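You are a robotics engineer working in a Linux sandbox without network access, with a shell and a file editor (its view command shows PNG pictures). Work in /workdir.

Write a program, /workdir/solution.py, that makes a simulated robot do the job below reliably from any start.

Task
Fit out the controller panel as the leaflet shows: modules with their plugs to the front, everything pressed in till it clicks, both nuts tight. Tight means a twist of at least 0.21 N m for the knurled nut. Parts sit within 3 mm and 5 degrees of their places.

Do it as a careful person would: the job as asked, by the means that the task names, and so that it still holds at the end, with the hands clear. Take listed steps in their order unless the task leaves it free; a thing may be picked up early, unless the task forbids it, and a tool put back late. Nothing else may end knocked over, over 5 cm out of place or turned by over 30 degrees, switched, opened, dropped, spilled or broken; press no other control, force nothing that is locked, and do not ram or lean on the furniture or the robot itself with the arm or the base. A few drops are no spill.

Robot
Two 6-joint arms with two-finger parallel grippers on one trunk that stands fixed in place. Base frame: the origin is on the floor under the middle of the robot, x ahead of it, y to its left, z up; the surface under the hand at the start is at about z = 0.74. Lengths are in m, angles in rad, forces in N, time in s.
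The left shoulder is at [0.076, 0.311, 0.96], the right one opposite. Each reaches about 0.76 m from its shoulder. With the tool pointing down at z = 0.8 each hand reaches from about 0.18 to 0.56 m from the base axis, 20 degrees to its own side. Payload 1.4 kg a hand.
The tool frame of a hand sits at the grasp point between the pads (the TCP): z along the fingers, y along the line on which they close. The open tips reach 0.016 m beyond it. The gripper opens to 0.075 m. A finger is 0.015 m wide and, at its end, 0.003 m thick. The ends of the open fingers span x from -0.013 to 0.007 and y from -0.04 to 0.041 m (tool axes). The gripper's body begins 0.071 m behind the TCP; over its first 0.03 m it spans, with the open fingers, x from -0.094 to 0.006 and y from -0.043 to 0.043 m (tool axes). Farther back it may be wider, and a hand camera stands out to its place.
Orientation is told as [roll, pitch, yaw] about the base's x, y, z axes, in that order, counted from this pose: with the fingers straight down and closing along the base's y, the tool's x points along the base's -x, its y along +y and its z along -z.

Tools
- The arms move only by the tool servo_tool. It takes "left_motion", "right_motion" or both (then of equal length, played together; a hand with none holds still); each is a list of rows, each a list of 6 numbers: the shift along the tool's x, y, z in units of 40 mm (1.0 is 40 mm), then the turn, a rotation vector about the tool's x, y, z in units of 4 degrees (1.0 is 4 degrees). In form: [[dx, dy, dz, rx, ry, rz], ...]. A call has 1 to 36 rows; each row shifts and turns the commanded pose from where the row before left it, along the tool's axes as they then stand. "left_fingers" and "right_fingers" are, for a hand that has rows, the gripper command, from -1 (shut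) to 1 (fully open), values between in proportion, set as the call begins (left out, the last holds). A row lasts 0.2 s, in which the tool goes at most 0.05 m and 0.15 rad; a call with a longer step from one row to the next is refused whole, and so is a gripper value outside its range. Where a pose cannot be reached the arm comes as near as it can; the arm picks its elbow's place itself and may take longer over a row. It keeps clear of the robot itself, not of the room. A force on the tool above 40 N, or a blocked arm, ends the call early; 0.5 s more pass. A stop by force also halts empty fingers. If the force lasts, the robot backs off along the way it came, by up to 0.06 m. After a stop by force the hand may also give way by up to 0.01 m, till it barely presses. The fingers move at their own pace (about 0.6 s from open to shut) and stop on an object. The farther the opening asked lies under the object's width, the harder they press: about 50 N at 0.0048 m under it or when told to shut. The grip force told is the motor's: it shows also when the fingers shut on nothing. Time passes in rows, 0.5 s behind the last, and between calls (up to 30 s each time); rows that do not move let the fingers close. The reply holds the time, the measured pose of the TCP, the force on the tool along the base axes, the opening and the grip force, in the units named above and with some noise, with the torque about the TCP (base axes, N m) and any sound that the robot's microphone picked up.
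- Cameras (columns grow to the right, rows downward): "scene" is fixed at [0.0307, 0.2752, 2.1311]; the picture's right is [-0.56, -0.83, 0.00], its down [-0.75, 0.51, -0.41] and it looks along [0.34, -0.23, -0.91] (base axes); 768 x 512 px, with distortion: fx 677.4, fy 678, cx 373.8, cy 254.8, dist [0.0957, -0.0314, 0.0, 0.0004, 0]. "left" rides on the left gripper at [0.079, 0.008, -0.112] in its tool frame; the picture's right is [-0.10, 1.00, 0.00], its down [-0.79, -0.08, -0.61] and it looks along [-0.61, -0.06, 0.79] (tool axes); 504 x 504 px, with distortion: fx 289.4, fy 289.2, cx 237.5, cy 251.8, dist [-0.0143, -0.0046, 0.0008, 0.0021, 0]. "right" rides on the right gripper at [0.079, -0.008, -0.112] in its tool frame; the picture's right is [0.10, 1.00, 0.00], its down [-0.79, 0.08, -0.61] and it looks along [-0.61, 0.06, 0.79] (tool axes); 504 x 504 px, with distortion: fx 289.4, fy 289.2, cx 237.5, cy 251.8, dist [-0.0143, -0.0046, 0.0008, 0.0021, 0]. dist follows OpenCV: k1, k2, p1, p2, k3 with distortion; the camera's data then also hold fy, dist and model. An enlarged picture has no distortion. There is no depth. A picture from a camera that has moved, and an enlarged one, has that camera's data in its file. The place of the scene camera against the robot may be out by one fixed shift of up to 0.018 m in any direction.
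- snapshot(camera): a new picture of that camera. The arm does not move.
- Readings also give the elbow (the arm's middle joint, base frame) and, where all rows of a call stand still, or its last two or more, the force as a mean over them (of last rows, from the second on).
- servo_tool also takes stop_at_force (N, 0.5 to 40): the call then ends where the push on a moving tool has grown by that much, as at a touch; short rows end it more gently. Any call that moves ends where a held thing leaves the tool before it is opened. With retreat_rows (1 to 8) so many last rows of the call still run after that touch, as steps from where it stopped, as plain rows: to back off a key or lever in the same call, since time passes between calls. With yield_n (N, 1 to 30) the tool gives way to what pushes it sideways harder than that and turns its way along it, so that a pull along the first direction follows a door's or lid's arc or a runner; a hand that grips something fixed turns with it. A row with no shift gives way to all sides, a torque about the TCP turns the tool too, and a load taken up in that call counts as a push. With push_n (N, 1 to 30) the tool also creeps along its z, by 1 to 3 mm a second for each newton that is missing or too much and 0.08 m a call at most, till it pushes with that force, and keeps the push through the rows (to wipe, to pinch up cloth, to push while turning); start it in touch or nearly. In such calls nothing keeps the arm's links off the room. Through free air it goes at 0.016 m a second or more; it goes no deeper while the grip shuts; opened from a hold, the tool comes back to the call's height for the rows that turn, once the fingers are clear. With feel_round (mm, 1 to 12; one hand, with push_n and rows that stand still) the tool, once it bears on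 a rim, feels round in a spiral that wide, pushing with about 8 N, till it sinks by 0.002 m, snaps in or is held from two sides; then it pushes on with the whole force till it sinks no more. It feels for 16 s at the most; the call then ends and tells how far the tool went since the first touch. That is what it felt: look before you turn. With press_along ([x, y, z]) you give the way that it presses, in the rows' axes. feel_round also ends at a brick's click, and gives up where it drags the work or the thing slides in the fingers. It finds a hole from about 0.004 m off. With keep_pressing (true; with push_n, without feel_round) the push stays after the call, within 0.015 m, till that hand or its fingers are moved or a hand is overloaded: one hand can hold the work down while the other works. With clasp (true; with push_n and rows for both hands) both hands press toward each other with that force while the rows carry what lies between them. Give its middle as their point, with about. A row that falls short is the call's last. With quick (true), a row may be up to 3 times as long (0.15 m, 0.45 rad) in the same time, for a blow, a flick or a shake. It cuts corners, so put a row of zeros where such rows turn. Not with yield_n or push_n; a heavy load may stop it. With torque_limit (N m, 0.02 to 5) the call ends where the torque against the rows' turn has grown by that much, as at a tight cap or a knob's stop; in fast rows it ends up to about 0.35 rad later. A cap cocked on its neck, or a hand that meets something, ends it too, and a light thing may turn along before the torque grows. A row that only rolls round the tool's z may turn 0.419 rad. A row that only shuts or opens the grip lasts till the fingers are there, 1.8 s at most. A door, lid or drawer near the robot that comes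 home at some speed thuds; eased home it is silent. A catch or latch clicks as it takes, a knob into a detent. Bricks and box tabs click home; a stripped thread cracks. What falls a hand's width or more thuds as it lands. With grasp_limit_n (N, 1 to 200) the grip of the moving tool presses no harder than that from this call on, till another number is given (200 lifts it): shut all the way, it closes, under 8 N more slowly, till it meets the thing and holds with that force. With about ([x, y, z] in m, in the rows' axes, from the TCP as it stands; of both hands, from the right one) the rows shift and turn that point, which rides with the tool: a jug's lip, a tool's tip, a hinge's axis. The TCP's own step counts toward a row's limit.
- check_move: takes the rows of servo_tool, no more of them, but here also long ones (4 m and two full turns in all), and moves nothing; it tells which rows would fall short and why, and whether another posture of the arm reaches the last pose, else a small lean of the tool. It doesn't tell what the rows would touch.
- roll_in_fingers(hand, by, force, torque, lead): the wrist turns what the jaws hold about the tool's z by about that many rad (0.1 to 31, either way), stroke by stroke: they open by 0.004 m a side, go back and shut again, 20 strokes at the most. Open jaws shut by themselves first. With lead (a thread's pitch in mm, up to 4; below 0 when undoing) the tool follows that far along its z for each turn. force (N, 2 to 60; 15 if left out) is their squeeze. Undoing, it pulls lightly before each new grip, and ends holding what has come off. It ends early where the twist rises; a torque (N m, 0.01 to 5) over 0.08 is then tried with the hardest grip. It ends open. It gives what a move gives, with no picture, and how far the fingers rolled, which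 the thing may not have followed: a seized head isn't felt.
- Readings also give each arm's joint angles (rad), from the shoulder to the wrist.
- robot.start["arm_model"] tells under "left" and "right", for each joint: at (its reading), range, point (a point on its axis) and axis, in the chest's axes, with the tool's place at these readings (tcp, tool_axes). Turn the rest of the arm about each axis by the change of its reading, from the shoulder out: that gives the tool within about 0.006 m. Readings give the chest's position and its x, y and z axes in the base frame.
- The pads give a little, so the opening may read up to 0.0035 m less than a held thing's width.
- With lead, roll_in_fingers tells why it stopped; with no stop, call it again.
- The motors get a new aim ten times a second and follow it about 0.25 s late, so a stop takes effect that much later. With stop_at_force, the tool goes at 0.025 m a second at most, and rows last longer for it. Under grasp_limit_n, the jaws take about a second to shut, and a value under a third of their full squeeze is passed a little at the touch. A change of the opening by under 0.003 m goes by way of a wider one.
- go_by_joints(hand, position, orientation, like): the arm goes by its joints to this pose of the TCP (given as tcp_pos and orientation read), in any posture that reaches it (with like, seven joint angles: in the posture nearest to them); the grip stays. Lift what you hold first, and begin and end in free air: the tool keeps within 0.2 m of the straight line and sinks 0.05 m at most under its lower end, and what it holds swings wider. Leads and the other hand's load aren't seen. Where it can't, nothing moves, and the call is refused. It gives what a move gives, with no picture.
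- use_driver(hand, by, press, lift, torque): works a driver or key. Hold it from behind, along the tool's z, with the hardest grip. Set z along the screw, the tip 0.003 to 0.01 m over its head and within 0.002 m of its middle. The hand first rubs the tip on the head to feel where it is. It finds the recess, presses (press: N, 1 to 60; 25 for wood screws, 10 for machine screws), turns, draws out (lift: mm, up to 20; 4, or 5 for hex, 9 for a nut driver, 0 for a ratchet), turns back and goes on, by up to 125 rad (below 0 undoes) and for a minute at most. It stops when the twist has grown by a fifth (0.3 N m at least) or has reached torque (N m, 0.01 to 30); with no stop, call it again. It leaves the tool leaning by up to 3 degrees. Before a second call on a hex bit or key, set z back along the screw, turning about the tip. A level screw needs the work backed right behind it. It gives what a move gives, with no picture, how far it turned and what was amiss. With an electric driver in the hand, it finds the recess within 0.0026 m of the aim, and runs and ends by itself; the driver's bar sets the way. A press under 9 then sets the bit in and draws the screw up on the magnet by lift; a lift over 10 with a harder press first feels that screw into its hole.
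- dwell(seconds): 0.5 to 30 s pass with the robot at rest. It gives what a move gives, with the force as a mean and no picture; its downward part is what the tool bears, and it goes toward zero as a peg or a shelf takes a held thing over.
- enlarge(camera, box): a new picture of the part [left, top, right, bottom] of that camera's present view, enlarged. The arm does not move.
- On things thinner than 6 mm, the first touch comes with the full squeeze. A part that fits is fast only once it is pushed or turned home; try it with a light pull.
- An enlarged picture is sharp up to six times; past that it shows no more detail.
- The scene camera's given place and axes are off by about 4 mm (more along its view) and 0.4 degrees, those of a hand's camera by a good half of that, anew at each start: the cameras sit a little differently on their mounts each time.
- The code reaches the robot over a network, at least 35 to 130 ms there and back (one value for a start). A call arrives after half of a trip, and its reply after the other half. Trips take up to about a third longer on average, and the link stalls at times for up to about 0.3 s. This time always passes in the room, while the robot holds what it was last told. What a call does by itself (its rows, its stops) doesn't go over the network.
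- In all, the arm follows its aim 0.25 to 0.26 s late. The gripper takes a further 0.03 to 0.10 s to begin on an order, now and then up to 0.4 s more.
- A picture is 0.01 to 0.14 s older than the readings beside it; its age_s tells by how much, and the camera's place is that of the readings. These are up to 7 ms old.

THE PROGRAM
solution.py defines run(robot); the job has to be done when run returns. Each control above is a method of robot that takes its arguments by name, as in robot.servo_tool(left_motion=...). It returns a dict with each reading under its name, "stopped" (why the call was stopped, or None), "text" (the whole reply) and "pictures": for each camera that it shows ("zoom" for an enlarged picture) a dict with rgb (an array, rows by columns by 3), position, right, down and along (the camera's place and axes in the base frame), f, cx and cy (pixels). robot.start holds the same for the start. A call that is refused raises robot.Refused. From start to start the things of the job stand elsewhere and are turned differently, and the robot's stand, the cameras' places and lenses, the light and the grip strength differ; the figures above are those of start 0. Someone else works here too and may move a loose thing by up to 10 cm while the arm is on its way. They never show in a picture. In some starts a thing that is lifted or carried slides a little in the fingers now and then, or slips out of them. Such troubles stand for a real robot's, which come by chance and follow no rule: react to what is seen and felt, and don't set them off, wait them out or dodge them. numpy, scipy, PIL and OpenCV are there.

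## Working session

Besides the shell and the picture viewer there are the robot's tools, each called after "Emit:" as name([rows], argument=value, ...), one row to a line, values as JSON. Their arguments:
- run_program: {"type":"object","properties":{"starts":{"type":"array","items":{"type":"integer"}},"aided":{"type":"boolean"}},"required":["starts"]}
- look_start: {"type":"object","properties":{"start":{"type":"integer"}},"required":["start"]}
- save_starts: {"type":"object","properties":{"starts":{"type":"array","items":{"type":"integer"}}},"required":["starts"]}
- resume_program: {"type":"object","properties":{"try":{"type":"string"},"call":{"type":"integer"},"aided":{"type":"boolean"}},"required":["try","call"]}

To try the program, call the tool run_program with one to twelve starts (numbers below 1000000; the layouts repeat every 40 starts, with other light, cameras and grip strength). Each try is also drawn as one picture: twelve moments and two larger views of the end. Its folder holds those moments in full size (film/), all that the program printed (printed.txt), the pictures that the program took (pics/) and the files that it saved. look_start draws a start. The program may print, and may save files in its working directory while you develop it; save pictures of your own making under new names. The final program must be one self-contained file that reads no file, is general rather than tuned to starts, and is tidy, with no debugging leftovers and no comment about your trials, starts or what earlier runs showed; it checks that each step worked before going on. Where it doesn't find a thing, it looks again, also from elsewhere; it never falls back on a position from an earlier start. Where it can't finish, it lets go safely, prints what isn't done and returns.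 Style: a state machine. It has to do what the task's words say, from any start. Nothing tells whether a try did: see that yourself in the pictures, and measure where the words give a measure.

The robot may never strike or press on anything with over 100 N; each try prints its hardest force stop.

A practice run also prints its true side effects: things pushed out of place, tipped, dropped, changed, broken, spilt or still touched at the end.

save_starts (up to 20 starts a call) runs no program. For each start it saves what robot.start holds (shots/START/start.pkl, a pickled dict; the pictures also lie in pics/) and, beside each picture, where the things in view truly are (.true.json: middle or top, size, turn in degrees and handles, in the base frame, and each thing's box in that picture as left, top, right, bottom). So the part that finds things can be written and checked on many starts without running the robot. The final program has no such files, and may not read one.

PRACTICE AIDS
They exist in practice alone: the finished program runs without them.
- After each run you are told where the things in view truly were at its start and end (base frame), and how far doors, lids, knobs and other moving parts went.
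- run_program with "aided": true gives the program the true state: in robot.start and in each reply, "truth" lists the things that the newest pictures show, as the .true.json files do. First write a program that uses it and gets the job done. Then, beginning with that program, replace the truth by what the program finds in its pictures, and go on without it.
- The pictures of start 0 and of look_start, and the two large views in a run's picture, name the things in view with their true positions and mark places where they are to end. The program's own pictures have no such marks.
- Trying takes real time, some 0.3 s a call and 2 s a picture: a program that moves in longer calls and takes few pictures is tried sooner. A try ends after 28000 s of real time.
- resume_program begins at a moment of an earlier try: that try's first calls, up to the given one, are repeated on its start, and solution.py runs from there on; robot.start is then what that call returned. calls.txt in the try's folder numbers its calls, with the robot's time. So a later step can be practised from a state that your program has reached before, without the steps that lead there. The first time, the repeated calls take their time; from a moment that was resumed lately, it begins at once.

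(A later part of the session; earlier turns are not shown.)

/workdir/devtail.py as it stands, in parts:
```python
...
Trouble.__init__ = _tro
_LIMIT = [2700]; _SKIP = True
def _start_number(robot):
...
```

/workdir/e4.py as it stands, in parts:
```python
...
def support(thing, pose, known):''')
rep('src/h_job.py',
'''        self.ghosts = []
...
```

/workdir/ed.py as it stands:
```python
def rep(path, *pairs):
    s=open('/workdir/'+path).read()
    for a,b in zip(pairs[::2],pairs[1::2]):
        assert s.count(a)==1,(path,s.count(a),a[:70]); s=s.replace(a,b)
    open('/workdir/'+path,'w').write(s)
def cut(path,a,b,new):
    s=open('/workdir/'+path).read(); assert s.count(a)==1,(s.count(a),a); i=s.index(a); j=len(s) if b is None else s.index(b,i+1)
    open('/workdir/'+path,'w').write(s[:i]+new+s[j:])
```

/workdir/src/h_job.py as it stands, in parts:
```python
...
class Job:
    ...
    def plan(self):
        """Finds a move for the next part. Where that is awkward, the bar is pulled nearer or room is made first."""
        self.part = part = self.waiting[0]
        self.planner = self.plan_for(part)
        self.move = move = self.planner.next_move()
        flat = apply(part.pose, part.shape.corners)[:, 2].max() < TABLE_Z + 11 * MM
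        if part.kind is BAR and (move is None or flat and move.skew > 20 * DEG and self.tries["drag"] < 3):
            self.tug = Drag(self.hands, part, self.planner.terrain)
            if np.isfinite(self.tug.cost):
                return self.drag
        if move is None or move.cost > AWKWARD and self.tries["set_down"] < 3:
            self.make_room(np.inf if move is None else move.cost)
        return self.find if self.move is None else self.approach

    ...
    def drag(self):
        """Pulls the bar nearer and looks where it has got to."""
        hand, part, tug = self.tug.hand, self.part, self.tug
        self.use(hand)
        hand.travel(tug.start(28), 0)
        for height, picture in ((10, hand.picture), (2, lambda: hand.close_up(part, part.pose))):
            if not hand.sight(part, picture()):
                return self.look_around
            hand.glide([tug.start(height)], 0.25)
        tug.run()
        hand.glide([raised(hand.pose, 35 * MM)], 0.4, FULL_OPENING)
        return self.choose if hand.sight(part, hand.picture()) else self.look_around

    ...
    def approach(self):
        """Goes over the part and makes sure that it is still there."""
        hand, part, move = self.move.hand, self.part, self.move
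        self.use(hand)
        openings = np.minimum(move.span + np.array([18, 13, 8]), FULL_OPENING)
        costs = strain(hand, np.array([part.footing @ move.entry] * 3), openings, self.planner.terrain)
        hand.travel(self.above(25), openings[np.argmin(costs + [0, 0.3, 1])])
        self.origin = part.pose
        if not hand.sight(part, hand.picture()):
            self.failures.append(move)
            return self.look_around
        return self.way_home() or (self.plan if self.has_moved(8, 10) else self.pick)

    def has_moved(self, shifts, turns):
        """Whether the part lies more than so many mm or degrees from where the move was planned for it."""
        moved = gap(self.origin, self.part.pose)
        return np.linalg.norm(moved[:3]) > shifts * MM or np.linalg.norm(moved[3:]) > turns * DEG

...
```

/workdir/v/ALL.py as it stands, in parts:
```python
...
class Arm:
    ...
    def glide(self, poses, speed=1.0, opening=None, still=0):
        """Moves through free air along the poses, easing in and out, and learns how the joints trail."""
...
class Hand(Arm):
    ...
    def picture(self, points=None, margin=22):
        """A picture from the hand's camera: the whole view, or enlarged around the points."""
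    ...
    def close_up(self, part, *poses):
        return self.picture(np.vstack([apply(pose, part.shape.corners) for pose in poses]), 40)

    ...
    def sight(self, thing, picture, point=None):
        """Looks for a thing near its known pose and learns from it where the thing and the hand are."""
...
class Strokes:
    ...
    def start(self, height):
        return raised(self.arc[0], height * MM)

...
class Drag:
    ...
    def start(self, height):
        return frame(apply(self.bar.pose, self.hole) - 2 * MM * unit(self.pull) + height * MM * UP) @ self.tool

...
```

```bash
cd /workdir; sed -n '753,790p' /tmp/fake/log.txt | cut -c1-170; sed -n '886,910p' /tmp/fake/log.txt | cut -c1-170
```

```text
[572 708s] == plan steel bar
[572 708s]     steel bar right lean 45 from 45 to 90 tip [ 0. -0.  1.] skew 45 seat dz 0 cost 9.5
[572 708s] == approach steel bar
[575 714s]    fit#298 steel bar 1.00/100 d [0. 0. 0. 0. 0. 0.] prior [4.9 5.1 5.6 0.9 1.8 2.1] post [1.5 1.6 1.8 0.3 0.6 0.7] 0.0s
[575 714s] == pick steel bar
[577 715s]    fit#299 steel bar 1.00/100 d [0. 0. 0. 0. 0. 0.] prior [3.1 3.6 3.4 0.6 0.9 0.9] post [1.  1.2 1.1 0.2 0.3 0.3] 0.0s
[582 721s]    fit#300 steel bar 1.00/100 d [ 0. -0.  0.  0.  0.  0.] prior [2.2 2.2 3.  2.2 2.2 0.8] post [0.7 0.7 0.9 0.7 0.7 0.2] 0.0s
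[582 721s]     opening 22.0 hold vs plan [-23.7  -0.   56.9  -0.    0.   -0. ]
[582 721s] == carry steel bar
[582 721s]     steel bar NONE
[582 721s] == set_down steel bar
[585 728s]    fit#301 steel bar 1.00/100 d [0. 0. 0. 0. 0. 0.] prior [0.9 3.  2.9 3.9 0.7 1.1] post [0.3 0.9 0.9 1.2 0.2 0.4] 0.0s
[591 739s] == choose steel bar
[591 739s] == plan steel bar
[591 739s]     steel bar right lean 50 from 92 to 90 tip [-1.  0.  2.] skew 0 seat dz 0 cost 3.8
[591 739s] == approach steel bar
[594 744s]    fit#302 steel bar 1.00/100 d [0. 0. 0. 0. 0. 0.] prior [7.5 7.3 3.8 1.  1.3 4. ] post [2.4 2.3 1.2 0.3 0.4 1.3] 0.0s
[594 744s] == pick steel bar
[596 745s]    fit#303 steel bar 1.00/100 d [0. 0. 0. 0. 0. 0.] prior [4.5 4.8 1.5 0.7 0.9 1.5] post [1.4 1.5 0.5 0.2 0.3 0.5] 0.0s
[601 751s]    fit#304 steel bar 1.00/100 d [0. 0. 0. 0. 0. 0.] prior [0.6 3.  3.  3.  0.7 0.7] post [0.2 0.9 0.9 0.9 0.2 0.2] 0.0s
[601 751s]     opening 22.0 hold vs plan [-7.2  0.  32.   0.  -0.  -0. ]
[601 751s] == carry steel bar
[601 751s]     steel bar NONE
[601 751s] == set_down steel bar
[604 755s]    fit#305 steel bar 1.00/100 d [-0.  0.  0.  0.  0.  0.] prior [0.6 3.  3.  4.  0.7 0.7] post [0.2 0.9 0.9 1.3 0.2 0.2] 0.0s
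[610 764s] == choose steel bar
[610 764s] == plan steel bar
[610 764s]     steel bar right lean 50 from 92 to 90 tip [-1.  0.  2.] skew 0 seat dz 0 cost 4.6
[610 764s] == approach steel bar
[613 768s]    fit#306 steel bar 1.00/100 d [0. 0. 0. 0. 0. 0.] prior [7.2 7.2 2.8 1.  1.1 4.1] post [2.3 2.3 0.9 0.3 0.4 1.3] 0.0s
[613 768s] == pick steel bar
[615 770s]    fit#307 steel bar 1.00/100 d [0. 0. 0. 0. 0. 0.] prior [4.4 4.7 1.2 0.7 0.8 1.5] post [1.4 1.5 0.4 0.2 0.2 0.5] 0.0s
[620 775s]    fit#308 steel bar 1.00/100 d [-0.  0.  0.  0.  0.  0.] prior [0.6 3.  3.  3.  0.7 0.7] post [0.2 0.9 0.9 0.9 0.2 0.2] 0.0s
[620 775s]     opening 22.0 hold vs plan [-7.1  0.  32.1  0.  -0.   0. ]
[620 775s] == carry steel bar
[620 775s]     steel bar NONE
[620 775s] == set_down steel bar
[623 780s]    fit#309 steel bar 1.00/100 d [0. 0. 0. 0. 0. 0.] prior [0.6 3.  3.  4.  0.7 0.7] post [0.2 0.9 0.9 1.3 0.2 0.2] 0.0s
[756 975s] == plan brass nut
[756 975s]     brass nut right lean 20 from 30 to -60 tip [-4. -2.  2.] skew 0 stand [ 360. -120.  740.   -0.   -0.  -90.] cost 4.4
[756 975s] == approach brass nut
[759 983s]    fit#339 brass nut 1.00/100 d [0. 0. 0. 0. 0. 0.] prior [ 7.2  7.1  4.8  1.2  1.4 12.1] post [2.3 2.3 1.5 0.4 0.4 3.8] 0.0s
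[759 983s] == pick brass nut
[761 984s]    fit#340 brass nut 1.00/100 d [0. 0. 0. 0. 0. 0.] prior [4.  4.3 1.8 0.8 0.8 4.1] post [1.3 1.4 0.6 0.3 0.3 1.3] 0.0s
[766 990s]    fit#341 brass nut 1.00/100 d [ 0. -0.  0.  0.  0.  0.] prior [2.7 2.  3.  6.  6.  6. ] post [0.9 0.6 0.9 1.9 1.9 1.9] 0.0s
[766 990s]     opening 26.0 hold vs plan [ 5.7  3.3  9.6  0.  -0.  -0. ]
[766 990s] == carry brass nut
[766 990s]     brass nut NONE
[766 990s] == set_down brass nut
[769 994s]    fit#342 brass nut 1.00/100 d [0. 0. 0. 0. 0. 0.] prior [2.7 2.  3.  8.  8.  8. ] post [0.9 0.6 0.9 2.5 2.5 2.5] 0.0s
[775 1002s] == choose brass nut
[775 1002s] == plan brass nut
[775 1002s]     brass nut right lean 20 from 90 to -0 tip [-0. -4.  2.] skew 0 stand [ 360. -120.  740.   -0.   -0.  -90.] cost 4.4
[775 1002s] == approach brass nut
[778 1008s]    fit#343 brass nut 1.00/100 d [0. 0. 0. 0. 0. 0.] prior [7.7 7.5 3.3 1.1 1.2 4.2] post [2.4 2.4 1.1 0.3 0.4 1.3] 0.0s
[778 1008s] == pick brass nut
[780 1010s]    fit#344 brass nut 1.00/100 d [0. 0. 0. 0. 0. 0.] prior [4.8 5.2 1.4 0.8 0.8 1.9] post [1.5 1.6 0.4 0.2 0.2 0.6] 0.0s
[785 1015s]    fit#345 brass nut 1.00/100 d [0. 0. 0. 0. 0. 0.] prior [1.5 3.  3.  6.  6.  6. ] post [0.5 0.9 0.9 1.9 1.9 1.9] 0.0s
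[785 1015s]     opening 26.0 hold vs plan [ 0.   0.1  9.  -0.   0.   0. ]
[785 1015s] == carry brass nut
[785 1015s]     brass nut NONE
[785 1015s] == set_down brass nut
[788 1020s]    fit#346 brass nut 1.00/100 d [0. 0. 0. 0. 0. 0.] prior [1.5 3.  3.  8.  8.  8. ] post [0.5 0.9 0.9 2.5 2.5 2.5] 0.0s
```

```bash
cd /workdir; cat > /tmp/e5.py <<'EOF'
import sys; sys.path.insert(0,'/workdir')
from ed import *
rep('src/h_job.py','''        for height, picture in ((10, hand.picture), (2, lambda: hand.close_up(part, part.pose))):
            if not hand.sight(part, picture()):
                return self.look_around
            hand.glide([tug.start(height)], 0.25)
''','''        self.origin = part.pose
        for height in (10, 2):
            if not hand.sight(part, hand.picture()):
                return self.look_around
            if self.has_moved(6, 8):
                return self.plan
            hand.glide([tug.start(height)], 0.25)
''','self.tries["drag"] < 3','self.tries["drag"] < 5')
EOF
python /tmp/e5.py; cat > plan.py <<'EOF'
_M = list(range(10)); _R = list(range(10, 17)); _B = [17, 18, 19]
_PLAN = {n: [17] for n in (4, 18, 19, 17, 10, 1, 12)}
_PLAN.update({n: [0, 1, 2, 3, 4] for n in (0, 3, 14, 13)})
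_PLAN[11] = [17, 18, 19]
EOF
sed -i 's/_LIMIT = \[2700\]/_LIMIT = [560]/' devtail.py; python build.py starts.py plan.py devtail.py
```

```text
2618 lines
```

Emit:
run_program(starts=[4,18,19,17,10,1,12,0,3,14,13,11])

```text
start 4: the program ran to its end; ended at 184 s after 98 calls; force stops 0; side effects: none; picture: runs/016_start4/film.png
truly, at the start (base frame, m): hold-down bar middle [0.773, -0.217, 0.744], turned -97.0 degrees; power module middle [0.562, 0.242, 0.772], turned -58.0 degrees; processor module middle [0.671, 0.325, 0.772], turned -123.0 degrees; safety module middle [0.553, 0.399, 0.772], turned -89.0 degrees; input module middle [0.658, 0.233, 0.772], turned -81.0 degrees; output module middle [0.593, 0.325, 0.772], turned -121.0 degrees; terminal plug middle [0.48, 0.363, 0.754], turned -90.0 degrees; terminal plug middle [0.48, 0.287, 0.754], turned -90.0 degrees; terminal plug middle [0.48, 0.401, 0.754], turned -90.0 degrees; terminal plug middle [0.48, 0.325, 0.754], turned -90.0 degrees; terminal plug middle [0.48, 0.249, 0.754], turned -90.0 degrees; plug-in relay middle [0.436, -0.053, 0.76], turned -103.0 degrees; plug-in relay middle [0.426, -0.223, 0.76], turned -114.0 degrees; plug-in relay middle [0.51, -0.245, 0.76], turned -85.0 degrees; plug-in relay middle [0.454, -0.373, 0.76], turned -55.0 degrees; blade fuse middle [0.565, -0.225, 0.759], turned -90.0 degrees
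truly, at the end (base frame, m): hold-down bar middle [0.526, 0.081, 0.798], turned -90.0 degrees; power module middle [0.562, 0.242, 0.772], turned -58.0 degrees; processor module middle [0.671, 0.325, 0.772], turned -123.0 degrees; safety module middle [0.553, 0.399, 0.772], turned -89.0 degrees; input module middle [0.658, 0.233, 0.772], turned -81.0 degrees; output module middle [0.593, 0.325, 0.772], turned -121.0 degrees; terminal plug middle [0.48, 0.363, 0.754], turned -90.0 degrees; terminal plug middle [0.48, 0.287, 0.754], turned -90.0 degrees; terminal plug middle [0.48, 0.401, 0.754], turned -90.0 degrees; terminal plug middle [0.48, 0.325, 0.754], turned -90.0 degrees; terminal plug middle [0.48, 0.249, 0.754], turned -90.0 degrees; plug-in relay middle [0.436, -0.053, 0.76], turned -103.0 degrees; plug-in relay middle [0.426, -0.223, 0.76], turned -114.0 degrees; plug-in relay middle [0.51, -0.245, 0.76], turned -85.0 degrees; plug-in relay middle [0.454, -0.373, 0.76], turned -55.0 degrees; blade fuse middle [0.565, -0.225, 0.759], turned -90.0 degrees
drag: stopped in row 19 (right hand): the arm was blocked (hand on something outside); the commanded pose is now the measured one
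drag: stopped in row 19 (right hand): the arm was blocked (hand on something outside); the commanded pose is now the measured one
drag: stopped in row 19 (right hand): the arm was blocked (hand on something outside); the commanded pose is now the measured one
The panel is fitted out.

start 18: the program ran to its end; ended at 259 s after 152 calls; force stops 0; side effects: none; picture: runs/016_start18/film.png
truly, at the start (base frame, m): hold-down bar middle [0.712, -0.25, 0.744], turned -99.0 degrees; power module middle [0.556, 0.237, 0.772], turned -98.0 degrees; processor module middle [0.669, 0.319, 0.772], turned -90.0 degrees; safety module middle [0.573, 0.404, 0.772], turned -116.0 degrees; input module middle [0.638, 0.242, 0.772], turned -95.0 degrees; output module middle [0.589, 0.345, 0.772], turned -88.0 degrees; terminal plug middle [0.48, 0.363, 0.754], turned -90.0 degrees; terminal plug middle [0.48, 0.287, 0.754], turned -90.0 degrees; terminal plug middle [0.48, 0.401, 0.754], turned -90.0 degrees; terminal plug middle [0.48, 0.325, 0.754], turned -90.0 degrees; terminal plug middle [0.48, 0.249, 0.754], turned -90.0 degrees; plug-in relay middle [0.446, -0.067, 0.76], turned -87.0 degrees; plug-in relay middle [0.476, -0.165, 0.76], turned -60.0 degrees; plug-in relay middle [0.415, -0.234, 0.76], turned -80.0 degrees; plug-in relay middle [0.5, -0.334, 0.76], turned -98.0 degrees; blade fuse middle [0.565, -0.225, 0.759], turned -90.0 degrees
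truly, at the end (base frame, m): hold-down bar middle [0.566, 0.077, 0.747], turned -94.0 degrees; power module middle [0.556, 0.237, 0.772], turned -98.0 degrees; processor module middle [0.669, 0.319, 0.772], turned -90.0 degrees; safety module middle [0.573, 0.404, 0.772], turned -116.0 degrees; input module middle [0.638, 0.242, 0.772], turned -95.0 degrees; output module middle [0.589, 0.345, 0.772], turned -88.0 degrees; terminal plug middle [0.48, 0.363, 0.754], turned -90.0 degrees; terminal plug middle [0.48, 0.287, 0.754], turned -90.0 degrees; terminal plug middle [0.48, 0.401, 0.754], turned -90.0 degrees; terminal plug middle [0.48, 0.325, 0.754], turned -90.0 degrees; terminal plug middle [0.48, 0.249, 0.754], turned -90.0 degrees; plug-in relay middle [0.446, -0.067, 0.76], turned -87.0 degrees; plug-in relay middle [0.476, -0.165, 0.76], turned -60.0 degrees; plug-in relay middle [0.415, -0.234, 0.76], turned -80.0 degrees; plug-in relay middle [0.471, -0.329, 0.754], turned -98.0 degrees; blade fuse middle [0.565, -0.225, 0.759], turned -90.0 degrees
drag: stopped in row 19 (right hand): the arm was blocked (hand on something outside); the commanded pose is now the measured one
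hover: the part slipped out of the fingers
The panel is fitted out.

start 19: the program ran to its end; ended at 240 s after 158 calls; force stops 0; side effects: none; picture: runs/016_start19/film.png
truly, at the start (base frame, m): hold-down bar middle [0.708, -0.222, 0.744], turned -94.0 degrees; power module middle [0.551, 0.241, 0.772], turned -89.0 degrees; processor module middle [0.653, 0.38, 0.772], turned -97.0 degrees; safety module middle [0.694, 0.311, 0.772], turned -72.0 degrees; input module middle [0.657, 0.248, 0.772], turned -68.0 degrees; output module middle [0.592, 0.32, 0.772], turned -92.0 degrees; terminal plug middle [0.48, 0.363, 0.754], turned -90.0 degrees; terminal plug middle [0.48, 0.287, 0.754], turned -90.0 degrees; terminal plug middle [0.48, 0.401, 0.754], turned -90.0 degrees; terminal plug middle [0.48, 0.325, 0.754], turned -90.0 degrees; terminal plug middle [0.48, 0.249, 0.754], turned -90.0 degrees; plug-in relay middle [0.353, -0.053, 0.76], turned -97.0 degrees; plug-in relay middle [0.465, -0.209, 0.76], turned -131.0 degrees; plug-in relay middle [0.408, -0.284, 0.76], turned -109.0 degrees; plug-in relay middle [0.396, -0.332, 0.76], turned -84.0 degrees; blade fuse middle [0.565, -0.225, 0.759], turned -90.0 degrees
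truly, at the end (base frame, m): hold-down bar middle [0.747, -0.227, 0.744], turned -122.0 degrees; power module middle [0.551, 0.241, 0.772], turned -89.0 degrees; processor module middle [0.653, 0.38, 0.772], turned -97.0 degrees; safety module middle [0.694, 0.311, 0.772], turned -72.0 degrees; input module middle [0.657, 0.248, 0.772], turned -68.0 degrees; output module middle [0.592, 0.32, 0.772], turned -92.0 degrees; terminal plug middle [0.48, 0.363, 0.754], turned -90.0 degrees; terminal plug middle [0.48, 0.287, 0.754], turned -90.0 degrees; terminal plug middle [0.48, 0.401, 0.754], turned -90.0 degrees; terminal plug middle [0.48, 0.325, 0.754], turned -90.0 degrees; terminal plug middle [0.48, 0.249, 0.754], turned -90.0 degrees; plug-in relay middle [0.353, -0.053, 0.76], turned -97.0 degrees; plug-in relay middle [0.465, -0.209, 0.76], turned -131.0 degrees; plug-in relay middle [0.408, -0.284, 0.76], turned -109.0 degrees; plug-in relay middle [0.396, -0.332, 0.76], turned -84.0 degrees; blade fuse middle [0.565, -0.225, 0.759], turned -90.0 degrees
pick: stopped in row 4 (right hand): the arm was blocked (hand on something outside); the commanded pose is now the measured one
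pick: stopped in row 4 (right hand): the arm was blocked (hand on something outside); the commanded pose is now the measured one
pick: stopped in row 4 (right hand): the arm was blocked (hand on something outside); the commanded pose is now the measured one
pick: stopped in row 4 (right hand): the arm was blocked (hand on something outside); the commanded pose is now the measured one
pick: stopped in row 4 (right hand): the arm was blocked (hand on something outside); the commanded pose is now the measured one
pick: stopped in row 4 (right hand): the arm was blocked (hand on something outside); the commanded pose is now the measured one
pick: stopped in row 4 (right hand): the arm was blocked (hand on something outside); the commanded pose is now the measured one
pick: stopped in row 4 (right hand): the arm was blocked (hand on something outside); the commanded pose is now the measured one
pick: stopped in row 4 (right hand): the arm was blocked (hand on something outside); the commanded pose is now the measured one
gave up on steel bar
The panel is fitted out.

start 17: the program ran to its end; ended at 156 s after 88 calls; force stops 0; side effects: none; picture: runs/016_start17/film.png
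truly, at the start (base frame, m): hold-down bar middle [0.692, -0.277, 0.749], turned -101.0 degrees; power module middle [0.574, 0.262, 0.772], turned -84.0 degrees; processor module middle [0.658, 0.337, 0.772], turned -91.0 degrees; safety module middle [0.668, 0.404, 0.772], turned -114.0 degrees; input module middle [0.654, 0.287, 0.772], turned -97.0 degrees; output module middle [0.546, 0.331, 0.772], turned -79.0 degrees; terminal plug middle [0.48, 0.363, 0.754], turned -90.0 degrees; terminal plug middle [0.48, 0.287, 0.754], turned -90.0 degrees; terminal plug middle [0.48, 0.401, 0.754], turned -90.0 degrees; terminal plug middle [0.48, 0.325, 0.754], turned -90.0 degrees; terminal plug middle [0.48, 0.249, 0.754], turned -90.0 degrees; plug-in relay middle [0.426, -0.102, 0.76], turned -68.0 degrees; plug-in relay middle [0.481, -0.234, 0.76], turned -66.0 degrees; plug-in relay middle [0.449, -0.172, 0.76], turned -53.0 degrees; plug-in relay middle [0.353, -0.233, 0.76], turned -49.0 degrees; blade fuse middle [0.565, -0.225, 0.759], turned -90.0 degrees
truly, at the end (base frame, m): hold-down bar middle [0.527, 0.08, 0.798], turned -90.0 degrees; power module middle [0.574, 0.262, 0.772], turned -84.0 degrees; processor module middle [0.658, 0.337, 0.772], turned -91.0 degrees; safety module middle [0.668, 0.404, 0.772], turned -114.0 degrees; input module middle [0.654, 0.287, 0.772], turned -97.0 degrees; output module middle [0.546, 0.331, 0.772], turned -79.0 degrees; terminal plug middle [0.48, 0.363, 0.754], turned -90.0 degrees; terminal plug middle [0.48, 0.287, 0.754], turned -90.0 degrees; terminal plug middle [0.48, 0.401, 0.754], turned -90.0 degrees; terminal plug middle [0.48, 0.325, 0.754], turned -90.0 degrees; terminal plug middle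 [0.48, 0.249, 0.754], turned -90.0 degrees; plug-in relay middle [0.426, -0.102, 0.76], turned -68.0 degrees; plug-in relay middle [0.481, -0.234, 0.76], turned -66.0 degrees; plug-in relay middle [0.449, -0.172, 0.76], turned -53.0 degrees; plug-in relay middle [0.353, -0.233, 0.76], turned -49.0 degrees; blade fuse middle [0.565, -0.225, 0.759], turned -90.0 degrees
drag: stopped in row 19 (right hand): the arm was blocked (hand on something outside); the commanded pose is now the measured one
The panel is fitted out.

start 10: the program ran to its end; ended at 205 s after 106 calls; force stops 0; side effects: none; picture: runs/016_start10/film.png
truly, at the start (base frame, m): hold-down bar middle [0.697, -0.254, 0.749], turned -83.0 degrees; power module middle [0.55, 0.241, 0.772], turned -108.0 degrees; processor module middle [0.69, 0.374, 0.772], turned -77.0 degrees; safety module middle [0.564, 0.387, 0.772], turned -82.0 degrees; input module middle [0.69, 0.257, 0.772], turned -69.0 degrees; output module middle [0.539, 0.323, 0.772], turned -111.0 degrees; terminal plug middle [0.48, 0.363, 0.754], turned -90.0 degrees; terminal plug middle [0.48, 0.287, 0.754], turned -90.0 degrees; terminal plug middle [0.48, 0.401, 0.754], turned -90.0 degrees; terminal plug middle [0.48, 0.325, 0.754], turned -90.0 degrees; terminal plug middle [0.48, 0.249, 0.754], turned -90.0 degrees; plug-in relay middle [0.427, -0.157, 0.76], turned -90.0 degrees; plug-in relay middle [0.387, -0.112, 0.76], turned -77.0 degrees; plug-in relay middle [0.413, -0.295, 0.76], turned -79.0 degrees; plug-in relay middle [0.46, -0.331, 0.76], turned -96.0 degrees; blade fuse middle [0.565, -0.225, 0.759], turned -90.0 degrees
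truly, at the end (base frame, m): hold-down bar middle [0.69, -0.282, 0.751], turned -137.0 degrees; power module middle [0.55, 0.241, 0.772], turned -108.0 degrees; processor module middle [0.69, 0.374, 0.772], turned -77.0 degrees; safety module middle [0.564, 0.387, 0.772], turned -82.0 degrees; input module middle [0.69, 0.257, 0.772], turned -69.0 degrees; output module middle [0.539, 0.323, 0.772], turned -111.0 degrees; terminal plug middle [0.48, 0.363, 0.754], turned -90.0 degrees; terminal plug middle [0.48, 0.287, 0.754], turned -90.0 degrees; terminal plug middle [0.48, 0.401, 0.754], turned -90.0 degrees; terminal plug middle [0.48, 0.325, 0.754], turned -90.0 degrees; terminal plug middle [0.48, 0.249, 0.754], turned -90.0 degrees; plug-in relay middle [0.427, -0.157, 0.76], turned -90.0 degrees; plug-in relay middle [0.387, -0.112, 0.76], turned -77.0 degrees; plug-in relay middle [0.413, -0.295, 0.76], turned -79.0 degrees; plug-in relay middle [0.46, -0.331, 0.76], turned -96.0 degrees; blade fuse middle [0.565, -0.225, 0.759], turned -90.0 degrees
gave up on steel bar
The panel is fitted out.

start 1: the program ran to its end; ended at 103 s after 58 calls; force stops 0; side effects: none; picture: runs/016_start1/film.png
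truly, at the start (base frame, m): hold-down bar middle [0.671, -0.246, 0.751], turned -128.0 degrees; power module middle [0.563, 0.234, 0.772], turned -113.0 degrees; processor module middle [0.645, 0.38, 0.772], turned -77.0 degrees; safety module middle [0.564, 0.386, 0.772], turned -81.0 degrees; input module middle [0.665, 0.291, 0.772], turned -71.0 degrees; output module middle [0.672, 0.228, 0.772], turned -113.0 degrees; terminal plug middle [0.48, 0.363, 0.754], turned -90.0 degrees; terminal plug middle [0.48, 0.401, 0.754], turned -90.0 degrees; terminal plug middle [0.48, 0.325, 0.754], turned -90.0 degrees; plug-in relay middle [0.458, -0.147, 0.76], turned -67.0 degrees; plug-in relay middle [0.361, -0.141, 0.76], turned -77.0 degrees; plug-in relay middle [0.43, -0.321, 0.76], turned -114.0 degrees; plug-in relay middle [0.508, -0.332, 0.76], turned -48.0 degrees; blade fuse middle [0.565, -0.225, 0.759], turned -90.0 degrees; blade fuse middle [0.565, -0.263, 0.759], turned -90.0 degrees; blade fuse middle [0.565, -0.187, 0.759], turned -90.0 degrees
truly, at the end (base frame, m): hold-down bar middle [0.527, 0.08, 0.798], turned -91.0 degrees; power module middle [0.563, 0.234, 0.772], turned -113.0 degrees; processor module middle [0.645, 0.38, 0.772], turned -77.0 degrees; safety module middle [0.564, 0.386, 0.772], turned -81.0 degrees; input module middle [0.665, 0.291, 0.772], turned -71.0 degrees; output module middle [0.672, 0.228, 0.772], turned -113.0 degrees; terminal plug middle [0.48, 0.363, 0.754], turned -90.0 degrees; terminal plug middle [0.48, 0.287, 0.754], turned -90.0 degrees; terminal plug middle [0.48, 0.401, 0.754], turned -90.0 degrees; terminal plug middle [0.48, 0.325, 0.754], turned -90.0 degrees; terminal plug middle [0.48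, 0.249, 0.754], turned -90.0 degrees; plug-in relay middle [0.458, -0.147, 0.76], turned -67.0 degrees; plug-in relay middle [0.361, -0.141, 0.76], turned -77.0 degrees; plug-in relay middle [0.43, -0.321, 0.76], turned -114.0 degrees; plug-in relay middle [0.508, -0.332, 0.76], turned -48.0 degrees; blade fuse middle [0.565, -0.225, 0.759], turned -90.0 degrees
The panel is fitted out.

start 12: the program ran to its end; ended at 201 s after 102 calls; force stops 1, the hardest at 40 N; side effects: none; picture: runs/016_start12/film.png
truly, at the start (base frame, m): hold-down bar middle [0.67, -0.152, 0.751], turned -111.0 degrees; power module middle [0.547, 0.236, 0.772], turned -107.0 degrees; processor module middle [0.731, 0.318, 0.772], turned -107.0 degrees; safety module middle [0.637, 0.38, 0.772], turned -94.0 degrees; input module middle [0.703, 0.252, 0.772], turned -84.0 degrees; output module middle [0.626, 0.22, 0.772], turned -92.0 degrees; terminal plug middle [0.48, 0.363, 0.754], turned -90.0 degrees; terminal plug middle [0.48, 0.287, 0.754], turned -90.0 degrees; terminal plug middle [0.48, 0.401, 0.754], turned -90.0 degrees; terminal plug middle [0.48, 0.325, 0.754], turned -90.0 degrees; terminal plug middle [0.48, 0.249, 0.754], turned -90.0 degrees; plug-in relay middle [0.437, -0.136, 0.76], turned -130.0 degrees; plug-in relay middle [0.499, -0.224, 0.76], turned -79.0 degrees; plug-in relay middle [0.373, -0.238, 0.76], turned -102.0 degrees; plug-in relay middle [0.492, -0.361, 0.76], turned -83.0 degrees; blade fuse middle [0.565, -0.225, 0.759], turned -90.0 degrees
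truly, at the end (base frame, m): hold-down bar middle [0.627, -0.156, 0.763], turned -111.0 degrees; power module middle [0.547, 0.236, 0.772], turned -107.0 degrees; processor module middle [0.731, 0.318, 0.772], turned -107.0 degrees; safety module middle [0.637, 0.38, 0.772], turned -94.0 degrees; input module middle [0.703, 0.252, 0.772], turned -84.0 degrees; output module middle [0.626, 0.22, 0.772], turned -92.0 degrees; terminal plug middle [0.48, 0.363, 0.754], turned -90.0 degrees; terminal plug middle [0.48, 0.287, 0.754], turned -90.0 degrees; terminal plug middle [0.48, 0.401, 0.754], turned -90.0 degrees; terminal plug middle [0.48, 0.325, 0.754], turned -90.0 degrees; terminal plug middle [0.48, 0.249, 0.754], turned -90.0 degrees; plug-in relay middle [0.437, -0.136, 0.76], turned -130.0 degrees; plug-in relay middle [0.499, -0.224, 0.76], turned -79.0 degrees; plug-in relay middle [0.373, -0.238, 0.76], turned -102.0 degrees; plug-in relay middle [0.492, -0.361, 0.76], turned -83.0 degrees; blade fuse middle [0.564, -0.225, 0.759], turned -90.0 degrees
set_down: the arm was held up
set_down: the arm was held up
set_down: the arm was held up
set_down: the arm was held up
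set_down: the arm was held up
set_down: the arm was held up
set_down: the arm was held up
set_down: the arm was held up
set_down: the arm was held up
set_down: the arm was held up
set_down: the arm was held up
set_down: the arm was held up
gave up on steel bar
The panel is fitted out.

start 0: the program ran to its end; ended at 327 s after 224 calls; force stops 0; side effects: none; picture: runs/016_start0/film.png
truly, at the start (base frame, m): hold-down bar middle [0.667, -0.255, 0.754], turned -88.0 degrees; power module middle [0.552, 0.254, 0.772], turned -73.0 degrees; processor module middle [0.749, 0.301, 0.772], turned -110.0 degrees; safety module middle [0.672, 0.421, 0.772], turned -97.0 degrees; input module middle [0.653, 0.296, 0.772], turned -75.0 degrees; output module middle [0.612, 0.355, 0.772], turned -103.0 degrees; terminal plug middle [0.48, 0.363, 0.754], turned -90.0 degrees; terminal plug middle [0.48, 0.287, 0.754], turned -90.0 degrees; terminal plug middle [0.48, 0.401, 0.754], turned -90.0 degrees; terminal plug middle [0.48, 0.325, 0.754], turned -90.0 degrees; terminal plug middle [0.48, 0.249, 0.754], turned -90.0 degrees; plug-in relay middle [0.459, -0.154, 0.76], turned -67.0 degrees; plug-in relay middle [0.382, -0.127, 0.76], turned -108.0 degrees; plug-in relay middle [0.455, -0.246, 0.76], turned -84.0 degrees; plug-in relay middle [0.4, -0.228, 0.76], turned -112.0 degrees; blade fuse middle [0.565, -0.225, 0.759], turned -90.0 degrees
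truly, at the end (base frame, m): hold-down bar middle [0.667, -0.255, 0.754], turned -88.0 degrees; power module middle [0.617, 0.093, 0.779], turned -90.0 degrees; processor module middle [0.617, 0.062, 0.78], turned -90.0 degrees; safety module middle [0.617, 0.031, 0.779], turned -90.0 degrees; input module middle [0.617, 0.001, 0.78], turned -90.0 degrees; output module middle [0.617, -0.033, 0.78], turned -91.0 degrees; terminal plug middle [0.48, 0.363, 0.754], turned -90.0 degrees; terminal plug middle [0.48, 0.287, 0.754], turned -90.0 degrees; terminal plug middle [0.48, 0.401, 0.754], turned -90.0 degrees; terminal plug middle [0.48, 0.325, 0.754], turned -90.0 degrees; terminal plug middle [0.48, 0.249, 0.754], turned -90.0 degrees; plug-in relay middle [0.459, -0.154, 0.76], turned -67.0 degrees; plug-in relay middle [0.382, -0.127, 0.76], turned -108.0 degrees; plug-in relay middle [0.455, -0.246, 0.76], turned -84.0 degrees; plug-in relay middle [0.4, -0.228, 0.76], turned -112.0 degrees; blade fuse middle [0.565, -0.225, 0.759], turned -90.0 degrees
The panel is fitted out.

start 3: the program ran to its end; ended at 302 s after 212 calls; force stops 0; side effects: none; picture: runs/016_start3/film.png
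truly, at the start (base frame, m): hold-down bar middle [0.678, -0.272, 0.754], turned -79.0 degrees; power module middle [0.587, 0.26, 0.772], turned -81.0 degrees; processor module middle [0.763, 0.285, 0.772], turned -108.0 degrees; safety module middle [0.645, 0.348, 0.772], turned -90.0 degrees; input module middle [0.679, 0.294, 0.772], turned -73.0 degrees; output module middle [0.558, 0.344, 0.772], turned -89.0 degrees; terminal plug middle [0.48, 0.363, 0.754], turned -90.0 degrees; terminal plug middle [0.48, 0.287, 0.754], turned -90.0 degrees; terminal plug middle [0.48, 0.401, 0.754], turned -90.0 degrees; terminal plug middle [0.48, 0.325, 0.754], turned -90.0 degrees; terminal plug middle [0.48, 0.249, 0.754], turned -90.0 degrees; plug-in relay middle [0.447, -0.119, 0.76], turned -132.0 degrees; plug-in relay middle [0.414, -0.23, 0.76], turned -100.0 degrees; plug-in relay middle [0.493, -0.257, 0.76], turned -119.0 degrees; plug-in relay middle [0.491, -0.367, 0.76], turned -49.0 degrees; blade fuse middle [0.565, -0.225, 0.759], turned -90.0 degrees
truly, at the end (base frame, m): hold-down bar middle [0.678, -0.272, 0.754], turned -79.0 degrees; power module middle [0.617, 0.093, 0.78], turned -90.0 degrees; processor module middle [0.617, 0.063, 0.78], turned -90.0 degrees; safety module middle [0.617, 0.032, 0.78], turned -90.0 degrees; input module middle [0.617, 0.001, 0.78], turned -90.0 degrees; output module middle [0.618, -0.033, 0.78], turned -90.0 degrees; terminal plug middle [0.48, 0.363, 0.754], turned -90.0 degrees; terminal plug middle [0.48, 0.287, 0.754], turned -90.0 degrees; terminal plug middle [0.48, 0.401, 0.754], turned -90.0 degrees; terminal plug middle [0.48, 0.325, 0.754], turned -90.0 degrees; terminal plug middle [0.48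, 0.249, 0.754], turned -90.0 degrees; plug-in relay middle [0.447, -0.119, 0.76], turned -132.0 degrees; plug-in relay middle [0.414, -0.23, 0.76], turned -100.0 degrees; plug-in relay middle [0.493, -0.257, 0.76], turned -119.0 degrees; plug-in relay middle [0.491, -0.367, 0.76], turned -49.0 degrees; blade fuse middle [0.565, -0.225, 0.759], turned -90.0 degrees
The panel is fitted out.

start 14: the program ran to its end; ended at 321 s after 225 calls; force stops 0; side effects: none; picture: runs/016_start14/film.png
truly, at the start (base frame, m): hold-down bar middle [0.667, -0.253, 0.754], turned -94.0 degrees; power module middle [0.549, 0.262, 0.772], turned -103.0 degrees; processor module middle [0.777, 0.315, 0.772], turned -70.0 degrees; safety module middle [0.651, 0.356, 0.772], turned -60.0 degrees; input module middle [0.753, 0.228, 0.772], turned -85.0 degrees; output module middle [0.664, 0.238, 0.772], turned -73.0 degrees; terminal plug middle [0.48, 0.363, 0.754], turned -90.0 degrees; terminal plug middle [0.48, 0.287, 0.754], turned -90.0 degrees; terminal plug middle [0.48, 0.401, 0.754], turned -90.0 degrees; terminal plug middle [0.48, 0.325, 0.754], turned -90.0 degrees; terminal plug middle [0.48, 0.249, 0.754], turned -90.0 degrees; plug-in relay middle [0.402, -0.072, 0.76], turned -98.0 degrees; plug-in relay middle [0.382, -0.164, 0.76], turned -126.0 degrees; plug-in relay middle [0.436, -0.316, 0.76], turned -114.0 degrees; plug-in relay middle [0.491, -0.363, 0.76], turned -85.0 degrees; blade fuse middle [0.565, -0.225, 0.759], turned -90.0 degrees
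truly, at the end (base frame, m): hold-down bar middle [0.667, -0.253, 0.754], turned -94.0 degrees; power module middle [0.617, 0.092, 0.779], turned -90.0 degrees; processor module middle [0.617, 0.062, 0.78], turned -90.0 degrees; safety module middle [0.617, 0.031, 0.78], turned -90.0 degrees; input module middle [0.617, 0.0, 0.78], turned -90.0 degrees; output module middle [0.617, -0.033, 0.779], turned -90.0 degrees; terminal plug middle [0.48, 0.363, 0.754], turned -90.0 degrees; terminal plug middle [0.48, 0.287, 0.754], turned -90.0 degrees; terminal plug middle [0.48, 0.401, 0.754], turned -90.0 degrees; terminal plug middle [0.48, 0.325, 0.754], turned -90.0 degrees; terminal plug middle [0.48, 0.249, 0.754], turned -90.0 degrees; plug-in relay middle [0.402, -0.072, 0.76], turned -98.0 degrees; plug-in relay middle [0.382, -0.164, 0.76], turned -126.0 degrees; plug-in relay middle [0.436, -0.316, 0.76], turned -114.0 degrees; plug-in relay middle [0.491, -0.363, 0.76], turned -85.0 degrees; blade fuse middle [0.565, -0.225, 0.759], turned -90.0 degrees
The panel is fitted out.

start 13: the program ran to its end; ended at 337 s after 241 calls; force stops 0; side effects: none; picture: runs/016_start13/film.png
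truly, at the start (base frame, m): hold-down bar middle [0.667, -0.271, 0.754], turned -87.0 degrees; power module middle [0.564, 0.254, 0.772], turned -110.0 degrees; processor module middle [0.668, 0.356, 0.772], turned -76.0 degrees; safety module middle [0.571, 0.382, 0.772], turned -120.0 degrees; input module middle [0.69, 0.268, 0.772], turned -104.0 degrees; output module middle [0.569, 0.317, 0.772], turned -93.0 degrees; terminal plug middle [0.48, 0.363, 0.754], turned -90.0 degrees; terminal plug middle [0.48, 0.287, 0.754], turned -90.0 degrees; terminal plug middle [0.48, 0.401, 0.754], turned -90.0 degrees; terminal plug middle [0.48, 0.325, 0.754], turned -90.0 degrees; terminal plug middle [0.48, 0.249, 0.754], turned -90.0 degrees; plug-in relay middle [0.5, -0.176, 0.76], turned -60.0 degrees; plug-in relay middle [0.491, -0.223, 0.76], turned -104.0 degrees; plug-in relay middle [0.427, -0.269, 0.76], turned -99.0 degrees; plug-in relay middle [0.525, -0.314, 0.76], turned -50.0 degrees; blade fuse middle [0.565, -0.225, 0.759], turned -90.0 degrees
truly, at the end (base frame, m): hold-down bar middle [0.667, -0.271, 0.754], turned -87.0 degrees; power module middle [0.617, 0.092, 0.779], turned -90.0 degrees; processor module middle [0.617, 0.063, 0.78], turned -90.0 degrees; safety module middle [0.617, 0.031, 0.78], turned -90.0 degrees; input module middle [0.617, 0.0, 0.78], turned -90.0 degrees; output module middle [0.617, -0.03, 0.78], turned -90.0 degrees; terminal plug middle [0.48, 0.363, 0.754], turned -90.0 degrees; terminal plug middle [0.48, 0.287, 0.754], turned -90.0 degrees; terminal plug middle [0.48, 0.401, 0.754], turned -90.0 degrees; terminal plug middle [0.48, 0.325, 0.754], turned -90.0 degrees; terminal plug middle [0.48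, 0.249, 0.754], turned -90.0 degrees; plug-in relay middle [0.5, -0.176, 0.76], turned -60.0 degrees; plug-in relay middle [0.491, -0.223, 0.76], turned -104.0 degrees; plug-in relay middle [0.427, -0.269, 0.76], turned -99.0 degrees; plug-in relay middle [0.525, -0.314, 0.76], turned -50.0 degrees; blade fuse middle [0.565, -0.225, 0.759], turned -90.0 degrees
regrip: out of reach
The panel is fitted out.

start 11: the program ran to its end; ended at 569 s after 253 calls; force stops 0; side effects: none; picture: runs/016_start11/film.png
truly, at the start (base frame, m): hold-down bar middle [0.647, -0.233, 0.754], turned -91.0 degrees; power module middle [0.568, 0.239, 0.772], turned -106.0 degrees; processor module middle [0.679, 0.363, 0.772], turned -75.0 degrees; safety module middle [0.546, 0.399, 0.772], turned -79.0 degrees; input module middle [0.659, 0.252, 0.772], turned -105.0 degrees; output module middle [0.548, 0.314, 0.772], turned -124.0 degrees; terminal plug middle [0.48, 0.363, 0.754], turned -90.0 degrees; terminal plug middle [0.48, 0.287, 0.754], turned -90.0 degrees; terminal plug middle [0.48, 0.401, 0.754], turned -90.0 degrees; terminal plug middle [0.48, 0.325, 0.754], turned -90.0 degrees; plug-in relay middle [0.448, -0.158, 0.76], turned -81.0 degrees; plug-in relay middle [0.5, -0.224, 0.76], turned -76.0 degrees; plug-in relay middle [0.356, -0.203, 0.76], turned -116.0 degrees; plug-in relay middle [0.529, -0.317, 0.76], turned -104.0 degrees; blade fuse middle [0.565, -0.225, 0.759], turned -90.0 degrees; blade fuse middle [0.565, -0.263, 0.759], turned -90.0 degrees
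truly, at the end (base frame, m): hold-down bar middle [0.527, 0.08, 0.798], turned -91.0 degrees; power module middle [0.568, 0.239, 0.772], turned -106.0 degrees; processor module middle [0.679, 0.363, 0.772], turned -75.0 degrees; safety module middle [0.546, 0.399, 0.772], turned -79.0 degrees; input module middle [0.659, 0.252, 0.772], turned -105.0 degrees; output module middle [0.548, 0.314, 0.772], turned -124.0 degrees; terminal plug middle [0.48, 0.363, 0.754], turned -90.0 degrees; terminal plug middle [0.48, 0.287, 0.754], turned -90.0 degrees; terminal plug middle [0.48, 0.401, 0.754], turned -90.0 degrees; terminal plug middle [0.48, 0.325, 0.754], turned -90.0 degrees; terminal plug middle [0.48, 0.249, 0.754], turned -90.0 degrees; plug-in relay middle [0.448, -0.158, 0.76], turned -81.0 degrees; plug-in relay middle [0.5, -0.224, 0.76], turned -76.0 degrees; plug-in relay middle [0.356, -0.203, 0.76], turned -116.0 degrees; plug-in relay middle [0.529, -0.317, 0.76], turned -104.0 degrees; blade fuse middle [0.565, -0.225, 0.759], turned -90.0 degrees
pick: the part slipped out of the fingers
dev time limit
```

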